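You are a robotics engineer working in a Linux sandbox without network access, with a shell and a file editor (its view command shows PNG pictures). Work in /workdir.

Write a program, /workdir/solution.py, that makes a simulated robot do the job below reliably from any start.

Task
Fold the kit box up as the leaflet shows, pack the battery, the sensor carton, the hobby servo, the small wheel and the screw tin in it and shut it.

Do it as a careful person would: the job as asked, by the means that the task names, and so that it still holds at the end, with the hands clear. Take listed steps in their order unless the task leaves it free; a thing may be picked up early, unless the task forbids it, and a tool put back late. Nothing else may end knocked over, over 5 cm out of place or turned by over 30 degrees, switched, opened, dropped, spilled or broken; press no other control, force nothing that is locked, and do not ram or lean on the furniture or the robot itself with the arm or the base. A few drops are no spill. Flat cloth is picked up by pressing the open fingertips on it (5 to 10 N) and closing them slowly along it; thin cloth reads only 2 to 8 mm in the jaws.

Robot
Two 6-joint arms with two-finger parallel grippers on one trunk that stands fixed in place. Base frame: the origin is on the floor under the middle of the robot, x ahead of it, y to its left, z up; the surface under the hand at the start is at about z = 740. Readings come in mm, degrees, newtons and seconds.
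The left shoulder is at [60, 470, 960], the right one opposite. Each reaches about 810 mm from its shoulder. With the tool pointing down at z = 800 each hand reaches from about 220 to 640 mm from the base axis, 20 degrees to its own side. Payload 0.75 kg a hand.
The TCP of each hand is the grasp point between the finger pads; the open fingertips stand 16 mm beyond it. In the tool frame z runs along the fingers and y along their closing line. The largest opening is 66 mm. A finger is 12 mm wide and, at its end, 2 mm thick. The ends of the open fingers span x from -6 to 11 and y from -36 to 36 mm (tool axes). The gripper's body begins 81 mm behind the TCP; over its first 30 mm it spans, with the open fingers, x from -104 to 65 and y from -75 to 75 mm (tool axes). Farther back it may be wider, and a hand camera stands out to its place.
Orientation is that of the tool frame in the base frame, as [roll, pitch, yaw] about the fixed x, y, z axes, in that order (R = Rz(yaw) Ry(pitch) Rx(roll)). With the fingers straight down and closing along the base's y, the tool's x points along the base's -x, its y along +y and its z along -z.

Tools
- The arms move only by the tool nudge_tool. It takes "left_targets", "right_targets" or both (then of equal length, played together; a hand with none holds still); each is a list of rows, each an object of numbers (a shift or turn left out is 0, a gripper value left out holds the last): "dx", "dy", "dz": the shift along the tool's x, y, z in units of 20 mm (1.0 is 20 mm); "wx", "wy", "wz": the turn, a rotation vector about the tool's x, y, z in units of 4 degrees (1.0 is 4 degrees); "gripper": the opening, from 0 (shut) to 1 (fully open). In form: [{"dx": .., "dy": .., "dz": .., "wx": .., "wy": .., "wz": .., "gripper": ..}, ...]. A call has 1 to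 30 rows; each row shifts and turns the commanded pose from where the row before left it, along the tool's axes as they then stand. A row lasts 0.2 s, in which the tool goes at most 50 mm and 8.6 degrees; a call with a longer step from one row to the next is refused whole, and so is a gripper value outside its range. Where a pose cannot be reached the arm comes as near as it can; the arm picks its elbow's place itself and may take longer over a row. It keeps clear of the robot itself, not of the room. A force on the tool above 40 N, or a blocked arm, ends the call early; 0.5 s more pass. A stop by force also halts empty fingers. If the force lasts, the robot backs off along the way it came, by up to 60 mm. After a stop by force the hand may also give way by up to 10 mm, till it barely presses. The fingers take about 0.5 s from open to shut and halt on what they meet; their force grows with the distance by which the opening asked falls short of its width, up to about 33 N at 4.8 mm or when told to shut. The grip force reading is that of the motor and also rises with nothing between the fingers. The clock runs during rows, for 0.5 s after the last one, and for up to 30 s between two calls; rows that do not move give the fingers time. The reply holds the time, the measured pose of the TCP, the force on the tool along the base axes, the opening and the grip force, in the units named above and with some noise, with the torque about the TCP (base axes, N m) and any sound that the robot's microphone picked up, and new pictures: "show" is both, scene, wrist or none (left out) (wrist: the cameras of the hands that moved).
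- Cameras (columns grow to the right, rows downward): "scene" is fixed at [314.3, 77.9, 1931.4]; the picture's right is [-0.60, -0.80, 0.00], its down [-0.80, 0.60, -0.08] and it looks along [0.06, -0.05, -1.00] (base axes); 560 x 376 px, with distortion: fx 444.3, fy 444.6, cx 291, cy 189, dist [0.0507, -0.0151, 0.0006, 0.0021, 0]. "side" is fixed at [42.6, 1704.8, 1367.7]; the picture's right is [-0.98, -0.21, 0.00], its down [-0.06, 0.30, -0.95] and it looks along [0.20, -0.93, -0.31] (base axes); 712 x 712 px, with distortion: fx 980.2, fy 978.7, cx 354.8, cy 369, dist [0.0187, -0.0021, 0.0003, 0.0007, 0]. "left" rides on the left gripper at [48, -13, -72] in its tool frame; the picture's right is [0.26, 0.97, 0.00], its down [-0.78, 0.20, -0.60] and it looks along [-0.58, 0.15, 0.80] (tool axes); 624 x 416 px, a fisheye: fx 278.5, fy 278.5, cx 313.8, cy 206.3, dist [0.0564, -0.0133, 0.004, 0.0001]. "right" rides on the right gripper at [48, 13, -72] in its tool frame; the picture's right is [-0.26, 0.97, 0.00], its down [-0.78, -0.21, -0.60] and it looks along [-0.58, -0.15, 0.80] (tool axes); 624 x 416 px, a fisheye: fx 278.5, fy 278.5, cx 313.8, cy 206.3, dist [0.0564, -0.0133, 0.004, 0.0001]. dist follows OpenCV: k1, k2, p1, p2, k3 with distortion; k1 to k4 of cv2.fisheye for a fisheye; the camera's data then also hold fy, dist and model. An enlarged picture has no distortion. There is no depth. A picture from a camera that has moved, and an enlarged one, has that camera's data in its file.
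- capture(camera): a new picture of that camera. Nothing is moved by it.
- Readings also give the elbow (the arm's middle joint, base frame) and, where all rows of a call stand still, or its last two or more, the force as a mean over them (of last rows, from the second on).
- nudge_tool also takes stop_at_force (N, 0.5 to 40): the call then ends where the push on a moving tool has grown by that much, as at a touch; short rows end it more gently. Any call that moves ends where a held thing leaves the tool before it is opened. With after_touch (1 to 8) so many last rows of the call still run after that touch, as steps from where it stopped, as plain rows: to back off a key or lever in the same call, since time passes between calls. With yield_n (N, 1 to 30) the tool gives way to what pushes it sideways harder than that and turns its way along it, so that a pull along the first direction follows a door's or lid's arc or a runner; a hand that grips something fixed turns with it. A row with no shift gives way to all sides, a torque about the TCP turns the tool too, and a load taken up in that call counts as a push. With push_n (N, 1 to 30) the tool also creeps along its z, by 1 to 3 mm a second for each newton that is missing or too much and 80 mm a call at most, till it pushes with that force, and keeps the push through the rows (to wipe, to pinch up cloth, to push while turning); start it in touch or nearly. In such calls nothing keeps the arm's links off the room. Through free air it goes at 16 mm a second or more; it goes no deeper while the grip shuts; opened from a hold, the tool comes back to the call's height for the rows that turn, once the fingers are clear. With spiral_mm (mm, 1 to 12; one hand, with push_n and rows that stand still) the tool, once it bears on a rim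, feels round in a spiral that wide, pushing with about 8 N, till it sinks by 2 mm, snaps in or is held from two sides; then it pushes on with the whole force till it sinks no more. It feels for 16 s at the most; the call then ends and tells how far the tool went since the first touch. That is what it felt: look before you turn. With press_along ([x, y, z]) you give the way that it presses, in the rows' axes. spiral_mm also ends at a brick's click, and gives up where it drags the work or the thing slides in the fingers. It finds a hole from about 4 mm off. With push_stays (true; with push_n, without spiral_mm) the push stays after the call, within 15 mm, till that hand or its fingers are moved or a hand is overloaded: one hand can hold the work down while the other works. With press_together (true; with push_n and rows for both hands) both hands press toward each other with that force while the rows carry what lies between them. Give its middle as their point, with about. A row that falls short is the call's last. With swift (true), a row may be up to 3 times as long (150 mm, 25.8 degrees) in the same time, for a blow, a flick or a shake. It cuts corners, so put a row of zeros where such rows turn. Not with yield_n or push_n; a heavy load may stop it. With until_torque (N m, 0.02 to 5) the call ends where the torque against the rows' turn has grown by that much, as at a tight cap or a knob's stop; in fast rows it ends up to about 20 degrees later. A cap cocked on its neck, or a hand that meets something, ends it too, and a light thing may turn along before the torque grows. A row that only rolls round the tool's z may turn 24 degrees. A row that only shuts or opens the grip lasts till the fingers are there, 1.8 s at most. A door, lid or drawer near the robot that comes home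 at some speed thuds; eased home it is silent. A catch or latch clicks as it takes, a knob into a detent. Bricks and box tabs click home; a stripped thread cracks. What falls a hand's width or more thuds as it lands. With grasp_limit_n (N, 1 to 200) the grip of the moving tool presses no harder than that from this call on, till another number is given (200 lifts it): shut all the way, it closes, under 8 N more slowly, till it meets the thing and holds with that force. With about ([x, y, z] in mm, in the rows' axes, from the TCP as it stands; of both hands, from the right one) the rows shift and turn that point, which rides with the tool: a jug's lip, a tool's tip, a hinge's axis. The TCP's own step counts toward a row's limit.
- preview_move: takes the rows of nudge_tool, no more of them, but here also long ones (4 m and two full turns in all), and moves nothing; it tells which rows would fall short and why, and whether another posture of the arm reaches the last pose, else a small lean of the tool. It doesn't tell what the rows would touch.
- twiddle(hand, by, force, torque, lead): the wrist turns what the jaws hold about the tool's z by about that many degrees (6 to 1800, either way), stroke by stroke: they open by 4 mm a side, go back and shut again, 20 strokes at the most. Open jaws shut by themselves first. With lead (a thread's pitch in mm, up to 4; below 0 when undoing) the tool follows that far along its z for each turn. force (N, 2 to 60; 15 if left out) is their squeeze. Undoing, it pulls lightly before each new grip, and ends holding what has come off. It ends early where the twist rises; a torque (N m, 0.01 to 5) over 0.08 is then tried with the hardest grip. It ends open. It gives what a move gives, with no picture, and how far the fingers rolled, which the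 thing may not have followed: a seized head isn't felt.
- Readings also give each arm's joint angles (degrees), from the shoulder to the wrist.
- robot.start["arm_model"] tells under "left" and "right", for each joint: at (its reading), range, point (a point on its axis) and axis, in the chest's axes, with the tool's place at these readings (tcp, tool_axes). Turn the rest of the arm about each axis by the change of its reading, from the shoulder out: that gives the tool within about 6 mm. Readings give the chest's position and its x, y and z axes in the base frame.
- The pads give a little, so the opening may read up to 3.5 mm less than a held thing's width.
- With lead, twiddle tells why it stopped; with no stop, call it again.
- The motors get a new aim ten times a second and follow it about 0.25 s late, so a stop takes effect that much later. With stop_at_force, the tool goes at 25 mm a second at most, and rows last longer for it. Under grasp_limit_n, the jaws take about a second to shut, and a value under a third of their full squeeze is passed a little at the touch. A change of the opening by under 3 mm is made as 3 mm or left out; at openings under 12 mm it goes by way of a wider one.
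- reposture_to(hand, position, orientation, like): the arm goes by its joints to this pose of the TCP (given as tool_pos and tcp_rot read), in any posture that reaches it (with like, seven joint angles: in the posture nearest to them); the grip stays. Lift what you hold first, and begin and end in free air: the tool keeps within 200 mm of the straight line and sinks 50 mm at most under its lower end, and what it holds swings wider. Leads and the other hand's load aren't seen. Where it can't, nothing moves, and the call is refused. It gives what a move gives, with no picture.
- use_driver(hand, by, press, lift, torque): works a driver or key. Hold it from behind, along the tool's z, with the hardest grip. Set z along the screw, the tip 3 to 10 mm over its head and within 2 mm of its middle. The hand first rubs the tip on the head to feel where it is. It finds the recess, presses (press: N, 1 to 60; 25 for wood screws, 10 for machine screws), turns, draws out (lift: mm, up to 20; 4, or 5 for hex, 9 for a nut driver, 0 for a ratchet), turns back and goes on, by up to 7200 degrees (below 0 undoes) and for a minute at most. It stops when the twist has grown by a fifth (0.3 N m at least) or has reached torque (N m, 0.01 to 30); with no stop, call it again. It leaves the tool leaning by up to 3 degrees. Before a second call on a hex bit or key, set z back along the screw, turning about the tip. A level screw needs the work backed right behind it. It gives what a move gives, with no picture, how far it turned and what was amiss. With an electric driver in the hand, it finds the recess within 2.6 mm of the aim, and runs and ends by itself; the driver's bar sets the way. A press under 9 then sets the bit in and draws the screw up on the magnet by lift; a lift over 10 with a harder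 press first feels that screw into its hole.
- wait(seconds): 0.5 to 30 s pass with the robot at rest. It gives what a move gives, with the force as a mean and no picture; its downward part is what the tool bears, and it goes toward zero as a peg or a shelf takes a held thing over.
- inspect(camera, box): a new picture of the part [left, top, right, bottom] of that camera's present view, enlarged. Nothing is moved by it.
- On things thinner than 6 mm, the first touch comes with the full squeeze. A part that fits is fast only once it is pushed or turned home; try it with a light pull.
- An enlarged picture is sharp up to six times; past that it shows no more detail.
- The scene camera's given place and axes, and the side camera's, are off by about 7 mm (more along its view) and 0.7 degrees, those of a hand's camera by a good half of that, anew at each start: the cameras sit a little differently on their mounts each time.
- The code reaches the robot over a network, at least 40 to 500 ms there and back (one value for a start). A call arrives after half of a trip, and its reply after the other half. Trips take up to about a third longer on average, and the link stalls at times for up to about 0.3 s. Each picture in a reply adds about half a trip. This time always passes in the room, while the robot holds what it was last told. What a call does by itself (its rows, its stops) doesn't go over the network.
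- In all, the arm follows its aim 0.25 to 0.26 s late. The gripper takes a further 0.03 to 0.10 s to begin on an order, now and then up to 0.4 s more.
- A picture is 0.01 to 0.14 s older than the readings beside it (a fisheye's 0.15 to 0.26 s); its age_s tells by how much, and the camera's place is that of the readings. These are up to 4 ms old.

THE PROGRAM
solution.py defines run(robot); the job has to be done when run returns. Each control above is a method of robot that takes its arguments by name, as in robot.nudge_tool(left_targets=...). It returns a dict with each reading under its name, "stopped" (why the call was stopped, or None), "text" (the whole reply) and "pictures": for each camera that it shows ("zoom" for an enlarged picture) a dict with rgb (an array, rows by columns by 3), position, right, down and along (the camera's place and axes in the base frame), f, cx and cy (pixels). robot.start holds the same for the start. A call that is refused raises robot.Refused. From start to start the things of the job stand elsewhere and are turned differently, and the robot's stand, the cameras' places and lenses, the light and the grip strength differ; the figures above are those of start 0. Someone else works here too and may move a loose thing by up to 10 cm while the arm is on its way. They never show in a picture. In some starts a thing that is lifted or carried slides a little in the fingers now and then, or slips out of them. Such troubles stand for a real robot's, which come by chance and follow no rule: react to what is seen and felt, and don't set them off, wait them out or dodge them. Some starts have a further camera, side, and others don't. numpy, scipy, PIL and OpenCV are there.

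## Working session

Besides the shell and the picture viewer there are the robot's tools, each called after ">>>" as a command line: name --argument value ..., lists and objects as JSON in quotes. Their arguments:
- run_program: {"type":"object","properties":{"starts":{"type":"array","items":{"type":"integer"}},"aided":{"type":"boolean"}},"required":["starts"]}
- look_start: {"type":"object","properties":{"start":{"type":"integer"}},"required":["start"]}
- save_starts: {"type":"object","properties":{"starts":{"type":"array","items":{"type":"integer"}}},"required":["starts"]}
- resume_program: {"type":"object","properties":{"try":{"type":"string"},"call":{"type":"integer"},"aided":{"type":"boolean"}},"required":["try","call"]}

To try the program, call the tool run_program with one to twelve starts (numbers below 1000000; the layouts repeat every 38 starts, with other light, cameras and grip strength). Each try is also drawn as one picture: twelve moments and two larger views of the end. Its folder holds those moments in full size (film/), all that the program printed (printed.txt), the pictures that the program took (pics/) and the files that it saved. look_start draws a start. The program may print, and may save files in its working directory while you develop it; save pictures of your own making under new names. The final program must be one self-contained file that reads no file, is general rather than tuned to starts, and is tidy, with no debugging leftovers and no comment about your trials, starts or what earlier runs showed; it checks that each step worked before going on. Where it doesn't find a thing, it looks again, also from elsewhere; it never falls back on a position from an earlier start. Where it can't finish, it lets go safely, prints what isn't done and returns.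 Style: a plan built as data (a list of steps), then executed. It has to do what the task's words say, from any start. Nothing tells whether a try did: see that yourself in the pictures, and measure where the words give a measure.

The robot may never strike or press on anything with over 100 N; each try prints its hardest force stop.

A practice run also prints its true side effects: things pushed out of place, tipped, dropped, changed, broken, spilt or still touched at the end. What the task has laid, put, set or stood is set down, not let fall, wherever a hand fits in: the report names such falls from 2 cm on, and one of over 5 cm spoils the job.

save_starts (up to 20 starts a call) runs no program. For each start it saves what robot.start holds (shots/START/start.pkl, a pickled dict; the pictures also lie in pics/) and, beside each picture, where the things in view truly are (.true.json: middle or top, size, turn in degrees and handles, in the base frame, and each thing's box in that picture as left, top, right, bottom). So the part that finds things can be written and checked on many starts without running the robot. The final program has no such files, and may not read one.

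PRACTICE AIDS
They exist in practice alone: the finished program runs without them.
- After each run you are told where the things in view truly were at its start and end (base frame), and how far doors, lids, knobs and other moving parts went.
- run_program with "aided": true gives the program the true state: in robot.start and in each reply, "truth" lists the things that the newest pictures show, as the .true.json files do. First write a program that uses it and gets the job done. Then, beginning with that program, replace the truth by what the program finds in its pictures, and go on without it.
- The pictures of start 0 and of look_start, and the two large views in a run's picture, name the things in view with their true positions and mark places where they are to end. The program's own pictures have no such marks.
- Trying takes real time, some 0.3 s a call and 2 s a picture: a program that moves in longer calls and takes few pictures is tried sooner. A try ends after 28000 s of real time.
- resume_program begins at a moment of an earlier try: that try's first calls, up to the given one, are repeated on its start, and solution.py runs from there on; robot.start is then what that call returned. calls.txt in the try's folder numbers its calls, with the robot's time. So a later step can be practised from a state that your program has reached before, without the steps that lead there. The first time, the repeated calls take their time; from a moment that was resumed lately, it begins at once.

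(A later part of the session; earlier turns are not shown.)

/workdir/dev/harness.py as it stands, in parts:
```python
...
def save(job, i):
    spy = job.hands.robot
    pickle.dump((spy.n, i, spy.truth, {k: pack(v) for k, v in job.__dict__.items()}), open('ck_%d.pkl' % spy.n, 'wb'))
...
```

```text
truly, at the start (base frame, mm): kit box middle [329.0, 48.0, 741.0], turned 166.0 degrees; battery middle [342.0, 312.0, 749.0], turned 0.0 degrees; kit box inside top [328.0, 46.0, 743.0], turned 166.0 degrees; sensor carton middle [496.0, 259.0, 750.0], turned 135.0 degrees; hobby servo middle [264.0, 382.0, 750.0], turned -126.0 degrees; small wheel middle [449.0, -327.0, 750.0], turned 4.0 degrees; screw tin middle [443.0, -408.0, 750.0], turned 172.0 degrees; kit box back wall middle [299.0, -72.0, 741.0], turned to -0.0 degrees (shut 90.0, open 0.0); kit box front wall middle [359.0, 167.0, 741.0], turned to -0.0 degrees (shut 90.0, open 0.0); kit box wall top middle [366.0, 196.0, 741.0], turned to -0.0 degrees (shut 90.0, open 0.0); kit box right back ear middle [185.0, -43.0, 741.0], turned to 0.0 degrees (shut 90.0, open 0.0); kit box right front ear middle [244.0, 195.0, 741.0], turned to -0.0 degrees (shut 90.0, open 0.0); kit box inner wall middle [373.0, 225.0, 741.0], turned to -0.0 degrees (shut 90.0, open 0.0); kit box lid middle [271.0, -186.0, 741.0], turned to 0.0 degrees (shut 90.0, open 0.0); kit box right side middle [214.0, 76.0, 741.0], turned to 0.0 degrees (shut 90.0, open 0.0); kit box left back ear middle [414.0, -100.0, 741.0], turned to 0.0 degrees (shut 90.0, open 0.0)
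truly, at the end (base frame, mm): kit box middle [405.0, 32.0, 741.0], turned 177.0 degrees; battery middle [372.0, 27.0, 752.0], turned -2.0 degrees; kit box inside top [404.0, 31.0, 743.0], turned 177.0 degrees; sensor carton middle [440.0, 73.0, 753.0], turned 87.0 degrees; hobby servo middle [367.0, 80.0, 753.0], turned 178.0 degrees; small wheel middle [434.0, -18.0, 753.0], turned 79.0 degrees; screw tin middle [365.0, -22.0, 753.0], turned -109.0 degrees; kit box wall top middle [409.0, 126.0, 795.0], turned to 82.9 degrees (shut 90.0, open 0.0); kit box front wall middle [409.0, 129.0, 768.0], turned to 89.5 degrees (shut 90.0, open 0.0); kit box inner wall middle [409.0, 122.0, 769.0], turned to 96.2 degrees (shut 90.0, open 0.0); kit box lid flap middle [408.0, 117.0, 767.0], turned to 86.0 degrees (shut 90.0, open 0.0); kit box right front ear middle [347.0, 128.0, 767.0], turned to 89.6 degrees (shut 90.0, open 0.0); kit box left front ear middle [471.0, 123.0, 768.0], turned to 89.6 degrees (shut 90.0, open 0.0); kit box lid middle [404.0, 25.0, 792.0], turned to 93.9 degrees (shut 90.0, open 0.0); kit box right lid wing middle [320.0, 32.0, 771.0], turned to 96.4 degrees (shut 90.0, open 0.0); kit box right side middle [314.0, 36.0, 768.0], turned to 91.1 degrees (shut 90.0, open 0.0)
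truly, parts that move: kit box back wall turns from 90 (shut) to 0 (open) degrees: -0 at the start, -1 to 90.5 on the way, 87.8 at the end; kit box front wall turns from 90 (shut) to 0 (open) degrees: -0 at the start, -0.1 to 90.5 on the way, 89.5 at the end; kit box wall top turns from 90 (shut) to 0 (open) degrees: -0 at the start, -0.1 to 95.7 on the way, 82.9 at the end; kit box right back ear turns from 90 (shut) to 0 (open) degrees: 0 at the start, -73.2 to 159.2 on the way, 91.5 at the end; kit box right front ear turns from 90 (shut) to 0 (open) degrees: -0 at the start, -73.2 to 151.6 on the way, 89.6 at the end; kit box inner wall turns from 90 (shut) to 0 (open) degrees: -0 at the start, -0 to 99.8 on the way, 96.2 at the end; kit box lid turns from 90 (shut) to 0 (open) degrees: 0 at the start, -2.8 to 93.9 on the way, 93.9 at the end; kit box right side turns from 90 (shut) to 0 (open) degrees: 0 at the start, 0 to 159.3 on the way, 91.1 at the end
The box is folded, packed and shut.

start 260: the program ran to its end; ended at 1079 s after 337 calls; force stops 1, the hardest at 40 N; side effects: none; picture: runs/122_start260/film.png
truly, at the start (base frame, mm): kit box middle [373.0, 77.0, 741.0], turned 150.0 degrees; battery middle [381.0, 442.0, 749.0], turned -167.0 degrees; kit box inside top [372.0, 75.0, 743.0], turned 150.0 degrees; sensor carton middle [504.0, 413.0, 750.0], turned -152.0 degrees; hobby servo middle [245.0, 517.0, 750.0], turned 53.0 degrees; small wheel middle [346.0, -332.0, 750.0], turned 93.0 degrees; screw tin middle [429.0, -372.0, 750.0], turned 171.0 degrees; kit box right front ear middle [333.0, 242.0, 741.0], turned to -0.0 degrees (shut 90.0, open 0.0); kit box inner wall middle [465.0, 234.0, 741.0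], turned to -0.0 degrees (shut 90.0, open 0.0); kit box wall top middle [450.0, 209.0, 741.0], turned to -0.0 degrees (shut 90.0, open 0.0); kit box front wall middle [435.0, 183.0, 741.0], turned to -0.0 degrees (shut 90.0, open 0.0); kit box back wall middle [310.0, -30.0, 741.0], turned to -0.0 degrees (shut 90.0, open 0.0); kit box lid middle [251.0, -131.0, 741.0], turned to 0.0 degrees (shut 90.0, open 0.0); kit box right side middle [271.0, 137.0, 741.0], turned to 0.0 degrees (shut 90.0, open 0.0); kit box right back ear middle [209.0, 31.0, 741.0], turned to 0.0 degrees (shut 90.0, open 0.0); kit box left back ear middle [412.0, -89.0, 741.0], turned to 0.0 degrees (shut 90.0, open 0.0)
truly, at the end (base frame, mm): kit box middle [390.0, 37.0, 741.0], turned 179.0 degrees; battery middle [361.0, 35.0, 752.0], turned 179.0 degrees; kit box inside top [390.0, 35.0, 743.0], turned 179.0 degrees; sensor carton middle [425.0, 78.0, 753.0], turned -91.0 degrees; hobby servo middle [354.0, 85.0, 753.0], turned -1.0 degrees; small wheel middle [423.0, -14.0, 753.0], turned 169.0 degrees; screw tin middle [354.0, -22.0, 753.0], turned -175.0 degrees; kit box wall top middle [392.0, 130.0, 795.0], turned to 82.6 degrees (shut 90.0, open 0.0); kit box front wall middle [392.0, 134.0, 768.0], turned to 89.5 degrees (shut 90.0, open 0.0); kit box inner wall middle [392.0, 127.0, 769.0], turned to 96.6 degrees (shut 90.0, open 0.0); kit box lid flap middle [392.0, 122.0, 766.0], turned to 85.8 degrees (shut 90.0, open 0.0); kit box right front ear middle [330.0, 132.0, 767.0], turned to 89.6 degrees (shut 90.0, open 0.0); kit box left front ear middle [454.0, 129.0, 768.0], turned to 89.6 degrees (shut 90.0, open 0.0); kit box lid middle [390.0, 30.0, 791.0], turned to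 94.1 degrees (shut 90.0, open 0.0); kit box right side middle [299.0, 39.0, 768.0], turned to 91.2 degrees (shut 90.0, open 0.0); kit box right lid wing middle [305.0, 35.0, 771.0], turned to 95.9 degrees (shut 90.0, open 0.0)
truly, parts that move: kit box right front ear turns from 90 (shut) to 0 (open) degrees: -0 at the start, -69.6 to 153.1 on the way, 89.6 at the end; kit box inner wall turns from 90 (shut) to 0 (open) degrees: -0 at the start, -0 to 99.9 on the way, 96.6 at the end; kit box wall top turns from 90 (shut) to 0 (open) degrees: -0 at the start, -1 to 95.7 on the way, 82.6 at the end; kit box front wall turns from 90 (shut) to 0 (open) degrees: -0 at the start, -0.2 to 90.5 on the way, 89.5 at the end; kit box back wall turns from 90 (shut) to 0 (open) degrees: -0 at the start, -0.7 to 90.5 on the way, 87.8 at the end; kit box lid turns from 90 (shut) to 0 (open) degrees: 0 at the start, -0.2 to 94.1 on the way, 94.1 at the end; kit box right side turns from 90 (shut) to 0 (open) degrees: 0 at the start, 0 to 158.2 on the way, 91.2 at the end; kit box right back ear turns from 90 (shut) to 0 (open) degrees: 0 at the start, -69.5 to 157.4 on the way, 91 at the end
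Trouble trying to fold up the front wall: stopped in row 4 (right hand): the force on the tool passed its limit at 40 N (the readings are from after the stop); the commanded pose is now the measured one
The box is folded, packed and shut.

start 261: the program ran to its end; ended at 1079 s after 321 calls; force stops 1, the hardest at 40 N; side effects: none; picture: runs/122_start261/film.png
truly, at the start (base frame, mm): kit box middle [370.0, -22.0, 741.0], turned 177.0 degrees; battery middle [520.0, 248.0, 749.0], turned 104.0 degrees; kit box inside top [370.0, -24.0, 743.0], turned 177.0 degrees; sensor carton middle [500.0, 388.0, 750.0], turned -111.0 degrees; hobby servo middle [299.0, 259.0, 750.0], turned 36.0 degrees; small wheel middle [472.0, -421.0, 750.0], turned -177.0 degrees; screw tin middle [626.0, -257.0, 750.0], turned 76.0 degrees; kit box back wall middle [363.0, -145.0, 741.0], turned to -0.0 degrees (shut 90.0, open 0.0); kit box right back ear middle [246.0, -139.0, 741.0], turned to 0.0 degrees (shut 90.0, open 0.0); kit box right side middle [252.0, -16.0, 741.0], turned to 0.0 degrees (shut 90.0, open 0.0); kit box lid middle [357.0, -263.0, 741.0], turned to 0.0 degrees (shut 90.0, open 0.0); kit box left back ear middle [481.0, -151.0, 741.0], turned to 0.0 degrees (shut 90.0, open 0.0); kit box right lid wing middle [249.0, -261.0, 741.0], turned to 0.0 degrees (shut 90.0, open 0.0); kit box right front ear middle [258.0, 106.0, 741.0], turned to -0.0 degrees (shut 90.0, open 0.0); kit box left side middle [488.0, -28.0, 741.0], turned to 0.0 degrees (shut 90.0, open 0.0); kit box left lid wing middle [465.0, -272.0, 741.0], turned to 0.0 degrees (shut 90.0, open 0.0)
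truly, at the end (base frame, mm): kit box middle [408.0, 38.0, 741.0], turned 178.0 degrees; battery middle [375.0, 35.0, 752.0], turned 178.0 degrees; kit box inside top [408.0, 36.0, 743.0], turned 178.0 degrees; sensor carton middle [443.0, 79.0, 753.0], turned 88.0 degrees; hobby servo middle [372.0, 87.0, 753.0], turned -2.0 degrees; small wheel middle [439.0, -12.0, 753.0], turned -96.0 degrees; screw tin middle [370.0, -21.0, 753.0], turned 151.0 degrees; kit box wall top middle [411.0, 131.0, 795.0], turned to 82.5 degrees (shut 90.0, open 0.0); kit box front wall middle [411.0, 135.0, 768.0], turned to 89.5 degrees (shut 90.0, open 0.0); kit box inner wall middle [411.0, 128.0, 769.0], turned to 96.7 degrees (shut 90.0, open 0.0); kit box lid flap middle [410.0, 123.0, 766.0], turned to 85.6 degrees (shut 90.0, open 0.0); kit box right front ear middle [349.0, 133.0, 767.0], turned to 89.6 degrees (shut 90.0, open 0.0); kit box left front ear middle [472.0, 130.0, 767.0], turned to 89.6 degrees (shut 90.0, open 0.0); kit box lid middle [408.0, 31.0, 791.0], turned to 94.2 degrees (shut 90.0, open 0.0); kit box right side middle [317.0, 41.0, 768.0], turned to 91.2 degrees (shut 90.0, open 0.0); kit box right lid wing middle [323.0, 36.0, 770.0], turned to 94.8 degrees (shut 90.0, open 0.0)
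truly, parts that move: kit box back wall turns from 90 (shut) to 0 (open) degrees: -0 at the start, -0.7 to 90.5 on the way, 87.8 at the end; kit box right back ear turns from 90 (shut) to 0 (open) degrees: 0 at the start, -72.3 to 159.6 on the way, 89.5 at the end; kit box right side turns from 90 (shut) to 0 (open) degrees: 0 at the start, 0 to 159.1 on the way, 91.2 at the end; kit box lid turns from 90 (shut) to 0 (open) degrees: 0 at the start, -2.7 to 94.3 on the way, 94.2 at the end; kit box left back ear turns from 90 (shut) to 0 (open) degrees: 0 at the start, -76.1 to 152.8 on the way, 89.5 at the end; kit box right lid wing turns from 90 (shut) to 0 (open) degrees: 0 at the start, 0 to 161.6 on the way, 94.8 at the end; kit box right front ear turns from 90 (shut) to 0 (open) degrees: -0 at the start, -72.4 to 153 on the way, 89.6 at the end; kit box left side turns from 90 (shut) to 0 (open) degrees: 0 at the start, 0 to 160.3 on the way, 91.3 at the end
Trouble trying to fold up the front wall: stopped in row 5 (right hand): the force on the tool passed its limit at 40 N (the readings are from after the stop); the commanded pose is now the measured one
The box is folded, packed and shut.
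```

```bash
cd /workdir && cmp solution.py tmp/final122.py && echo same && wc solution.py && ls runs | grep '^122' && grep -n "open(\|pickle\|np.load\|imwrite\|truth\|start [0-9]\|TODO\|debug" solution.py | head -20
```

```text
same
  2352  15943 119016 solution.py
122_start250
122_start251
122_start252
122_start253
122_start254
122_start255
122_start256
122_start257
122_start258
122_start259
122_start260
122_start261
```

```bash
cd /workdir && grep -n "#" solution.py | head -120; sed -n 1,40p solution.py
```

```text
65:# ---------------------------------------------------------------- the arms
68:TIP = vec(3.3, 0, 16.5)                        # middle of the shut fingertips, tool axes
71:SAG = vec(0, .155, .125, .5, .3, 0)            # degrees that a joint gives per N m of weight
72:BAND = vec(.08, .08, .25, .14, .2, .14)        # degrees that a joint trails its aim ...
73:BAND_LOAD = vec(0, .09, .055, 0, 0, 0)         # ... and more per N m that it bears
74:GIVE = vec(.78, .18, .23, .65, .3, 3.)         # degrees per N m of push
75:WRIST = vec(3.4, 0, 216.2)                     # from the wrist to the fingertips, tool axes
76:STRETCH = 592.0                                # the wrist's farthest easy distance from the shoulder
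82:BERTH = 15.0                                   # what a hand keeps from the furniture where it has a choice
101:# the part of the robot's trunk that a hand may come near
365:# ---------------------------------------------------------------- pictures
562:# ---------------------------------------------------------------- the kit box
563:# Box axes: origin on the table under the floor's middle, y toward the lid, z up.
639:        self.loose = []                        # creases that are being worked on, and may stand at any angle
992:# ---------------------------------------------------------------- the things to pack
994:TOP = ((-150, -700), (900, 750))               # corners of the region in which things are looked for
995:THICK = 20.0                                   # how high the things stand
996:GRIP_HEIGHT = 4.5                              # of the fingertips over the table as they take a thing
997:# log(red / green) and log(blue / green), less those of the table
1042:        self.laid = True                       # whether it was last set down rather than lost from the fingers
1043:        self.on_card = [self]                  # how it may look when it lies on the box
1163:# ---------------------------------------------------------------- paths that fold card
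1164:# A crease keeps about 0.6 of the angle at which it was held, so each is bent well past its goal.
1167:HIGH = 55.0                                    # height of the folded walls
1475:# ---------------------------------------------------------------- the job
1479:CROSSING = HIGH + 38                           # clears the walls even with a thing that has slid in the fingers
1506:        self.holds = {}                        # where a hand is pinning the box down
1507:        self.scene = None                      # the scene camera's corrected place and axes
1508:        self.blind = False                     # whether the scene camera's view is blocked
1509:        self.seen = {'table': False, 'yellow': False}      # which cells of TOP have shown these colours
1510:        self.stand = None                      # the corners of the leaflet's stand
1512:        self.near = 1                          # the sign of the box's x on the robot's side
1514:        self.edge = -np.inf                    # the x of the table's edge
1515:        self.window = {}                       # the range of x in which each side of the box can be worked on
1517:    # -- moving and looking
1629:    # -- finding things
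1757:    # -- handling things
1928:            self.hands.call('wait', seconds=2)                 # fingers that have lost the thing take time to shut
1939:    # -- the steps
2211:                  creases=('back', 'lid'), folds=folds, height=280, least=.42)      # the lid's shaded side is faint
import re
from functools import partial

import cv2
import numpy as np
from scipy.optimize import least_squares
from scipy.spatial import ConvexHull
from scipy.spatial.transform import Rotation

TABLE = 740.0
X, Y, Z = np.eye(3)


class Failed(Exception):
    """A step did not work and could not be put right."""


def vec(*a):
    return np.array(a, float)


def unit(v):
    v = np.asarray(v, float)
    return v / (np.linalg.norm(v, axis=-1, keepdims=True) + 1e-12)


def rot(w):
    """Rotation matrix of a rotation vector in degrees."""
    return cv2.Rodrigues(np.radians(np.asarray(w, float)))[0]


def rotvec(R):
    return Rotation.from_matrix(R).as_rotvec(degrees=True)


def nearest_rotation(A):
    u, _, v = np.linalg.svd(np.asarray(A, float))
    return u @ v
```

View /workdir/runs/122_start253/film.png

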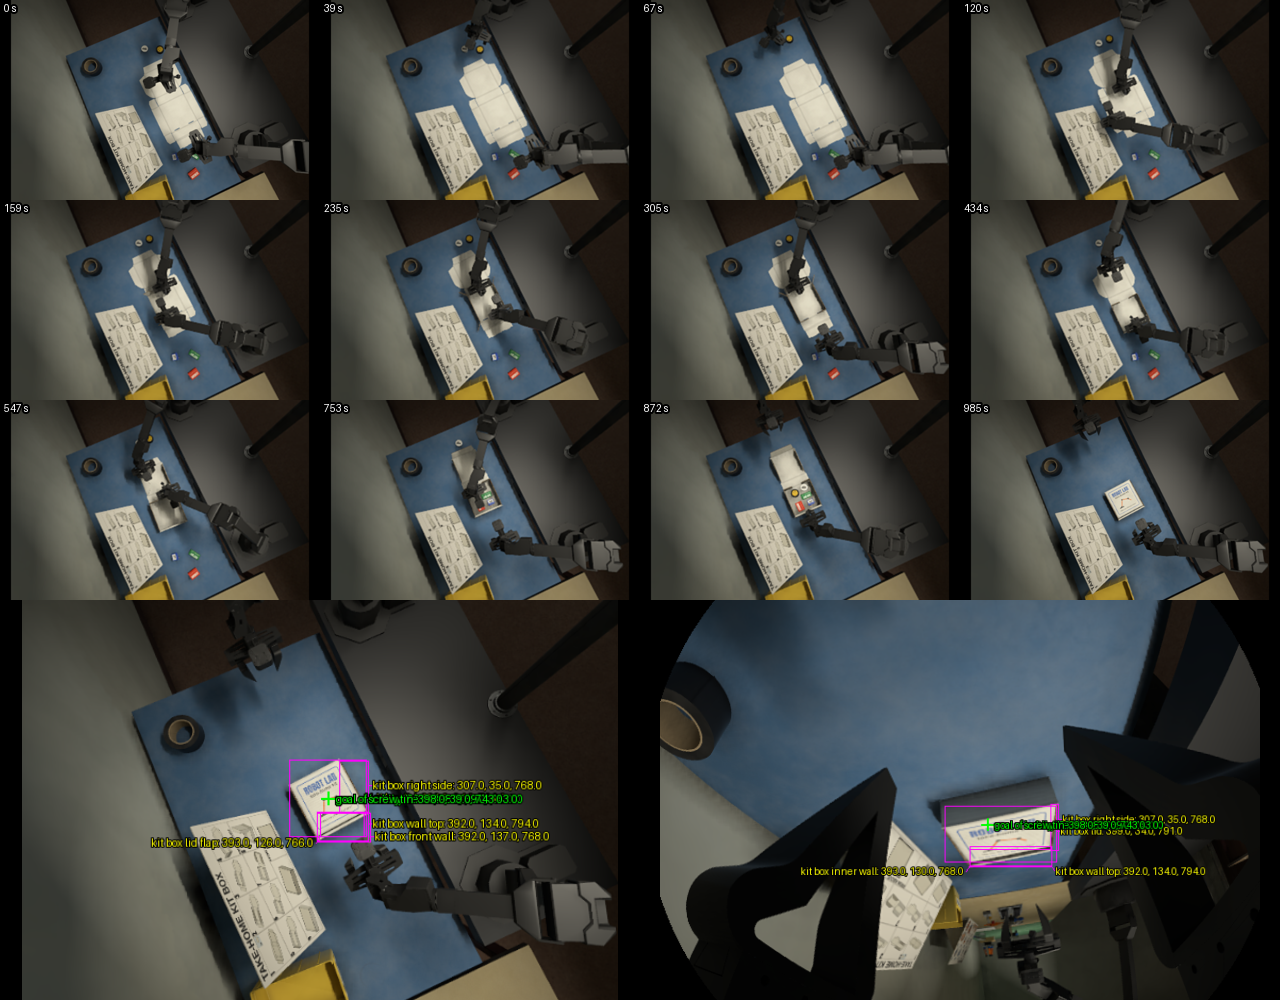

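```bash
cd /workdir && python3 -c "
from PIL import Image, ImageDraw
import glob
ds=sorted(glob.glob('runs/122_start*'))
W,H=420,280
m=Image.new('RGB',(4*W,3*H))
for i,d in enumerate(ds):
    im=Image.open(d+'/film.png').convert('RGB').crop((20,600,620,1000)).resize((W,H))
    ImageDraw.Draw(im).text((4,4),d[-3:],fill=(255,255,0))
    m.paste(im,((i%4)*W,(i//4)*H))
m.save('tmp/ends122.png')
"; ls runs/122_start253 runs/122_start253/film; for d in runs/122_start*; do echo "== $d"; cat $d/printed.txt | tail -6; done
```

```text
runs/122_start253:
calls.txt
film
film.png
pics
printed.txt
solution.py

runs/122_start253/film:
00_0s.png
01_39s.png
02_67s.png
03_120s.png
04_159s.png
05_235s.png
06_305s.png
07_434s.png
08_547s.png
09_753s.png
10_872s.png
11_985s.png
== runs/122_start250
The box is folded, packed and shut.
== runs/122_start251
Trouble trying to pack the battery: the battery is no longer where it was
The box is folded, packed and shut.
== runs/122_start252
Trouble trying to fold up the near side: stopped in row 14 (left hand): the force on the tool passed its limit at 42 N (the readings are from after the stop); the commanded pose is now the measured one
The box is folded, packed and shut.
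== runs/122_start253
Trouble trying to pack the screw tin: stopped in row 11 (right hand): the held thing left the tool; the commanded pose is now the measured one
The box is folded, packed and shut.
== runs/122_start254
The box is folded, packed and shut.
== runs/122_start255
Trouble trying to shut the lid: stopped in row 3 (left hand): the force on the tool passed its limit at 43 N (the readings are from after the stop); the commanded pose is now the measured one
The box is folded, packed and shut.
== runs/122_start256
The box is folded, packed and shut.
== runs/122_start257
The box is folded, packed and shut.
== runs/122_start258
The box is folded, packed and shut.
== runs/122_start259
The box is folded, packed and shut.
== runs/122_start260
Trouble trying to fold up the front wall: stopped in row 4 (right hand): the force on the tool passed its limit at 40 N (the readings are from after the stop); the commanded pose is now the measured one
The box is folded, packed and shut.
== runs/122_start261
Trouble trying to fold up the front wall: stopped in row 5 (right hand): the force on the tool passed its limit at 40 N (the readings are from after the stop); the commanded pose is now the measured one
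The box is folded, packed and shut.
```

View /workdir/tmp/ends122.png

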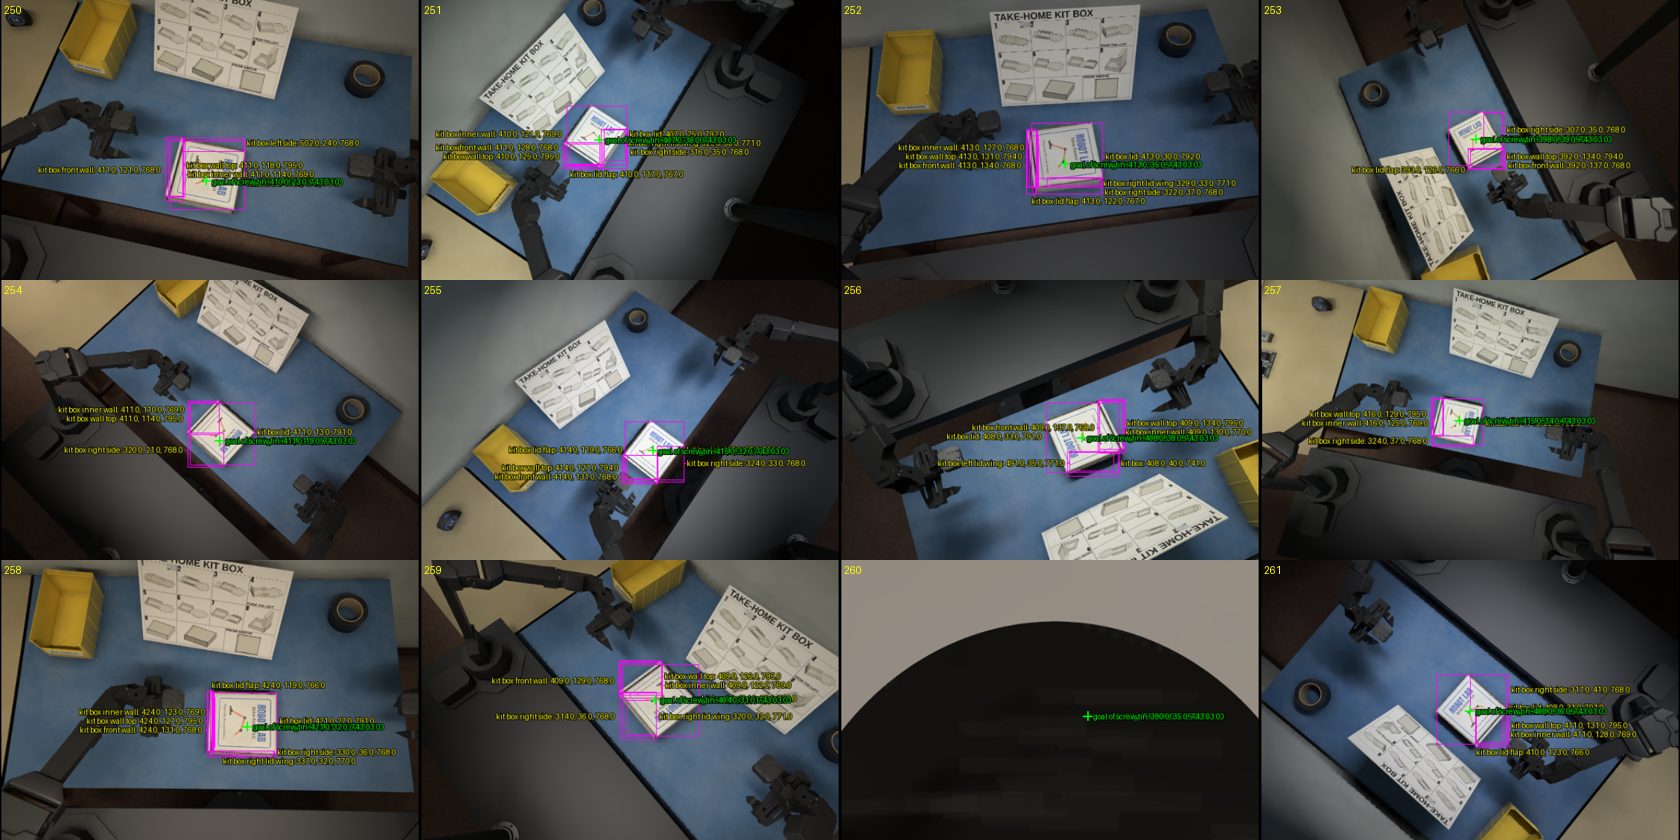

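View /workdir/runs/122_start260/film.png

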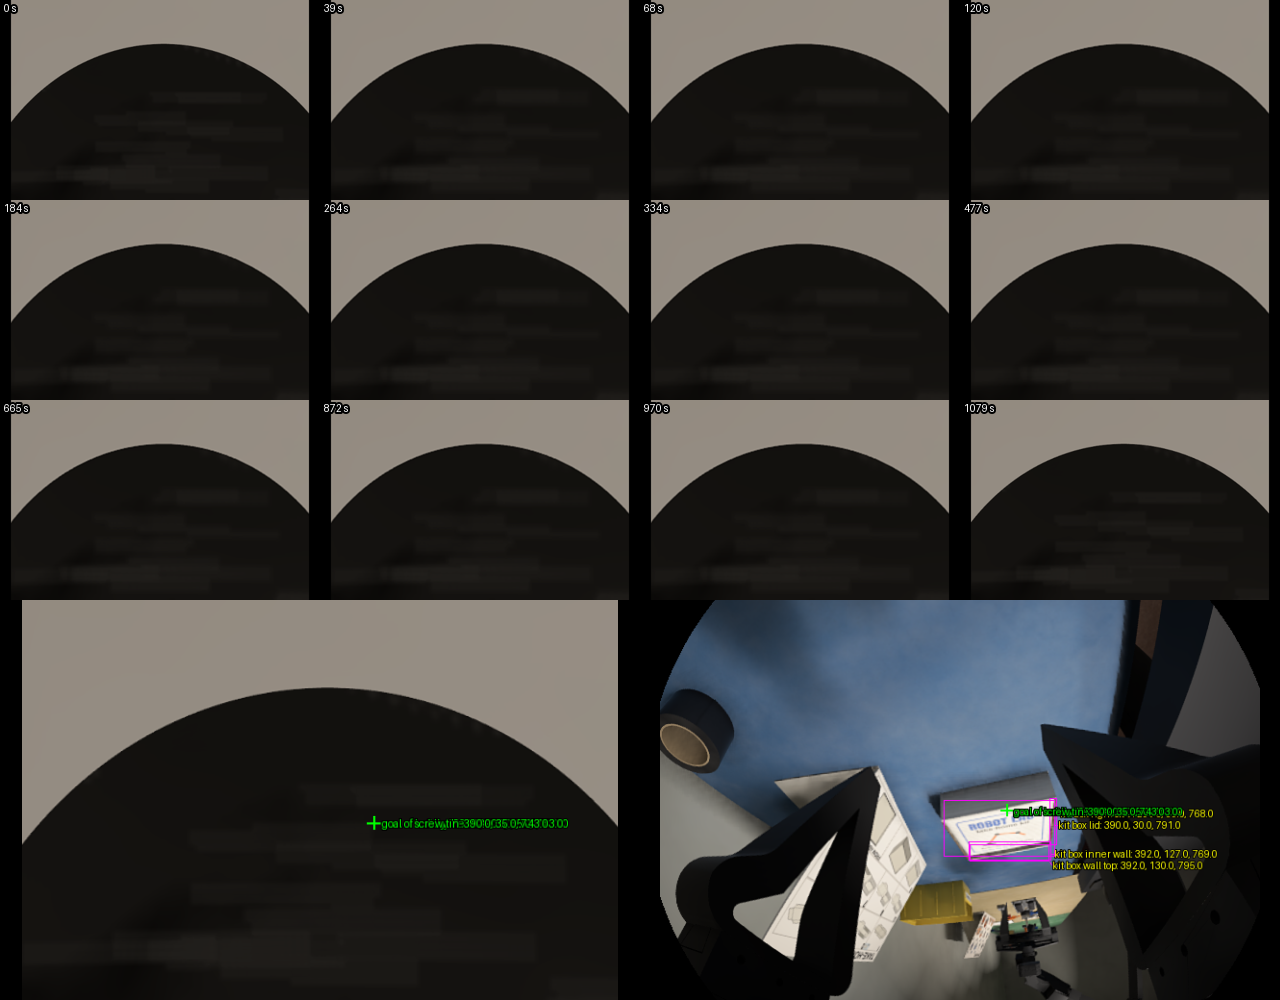

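```bash
cd /workdir && ls runs/122_start260/pics | tail -14; cmp solution.py runs/122_start260/solution.py && echo "same as run"
```

```text
369_right.json
369_right.png
376_left.json
376_left.png
377_left.json
377_left.png
384_left.json
384_left.png
385_left.json
385_left.png
386_right.json
386_right.png
387_right.json
387_right.png
same as run
```

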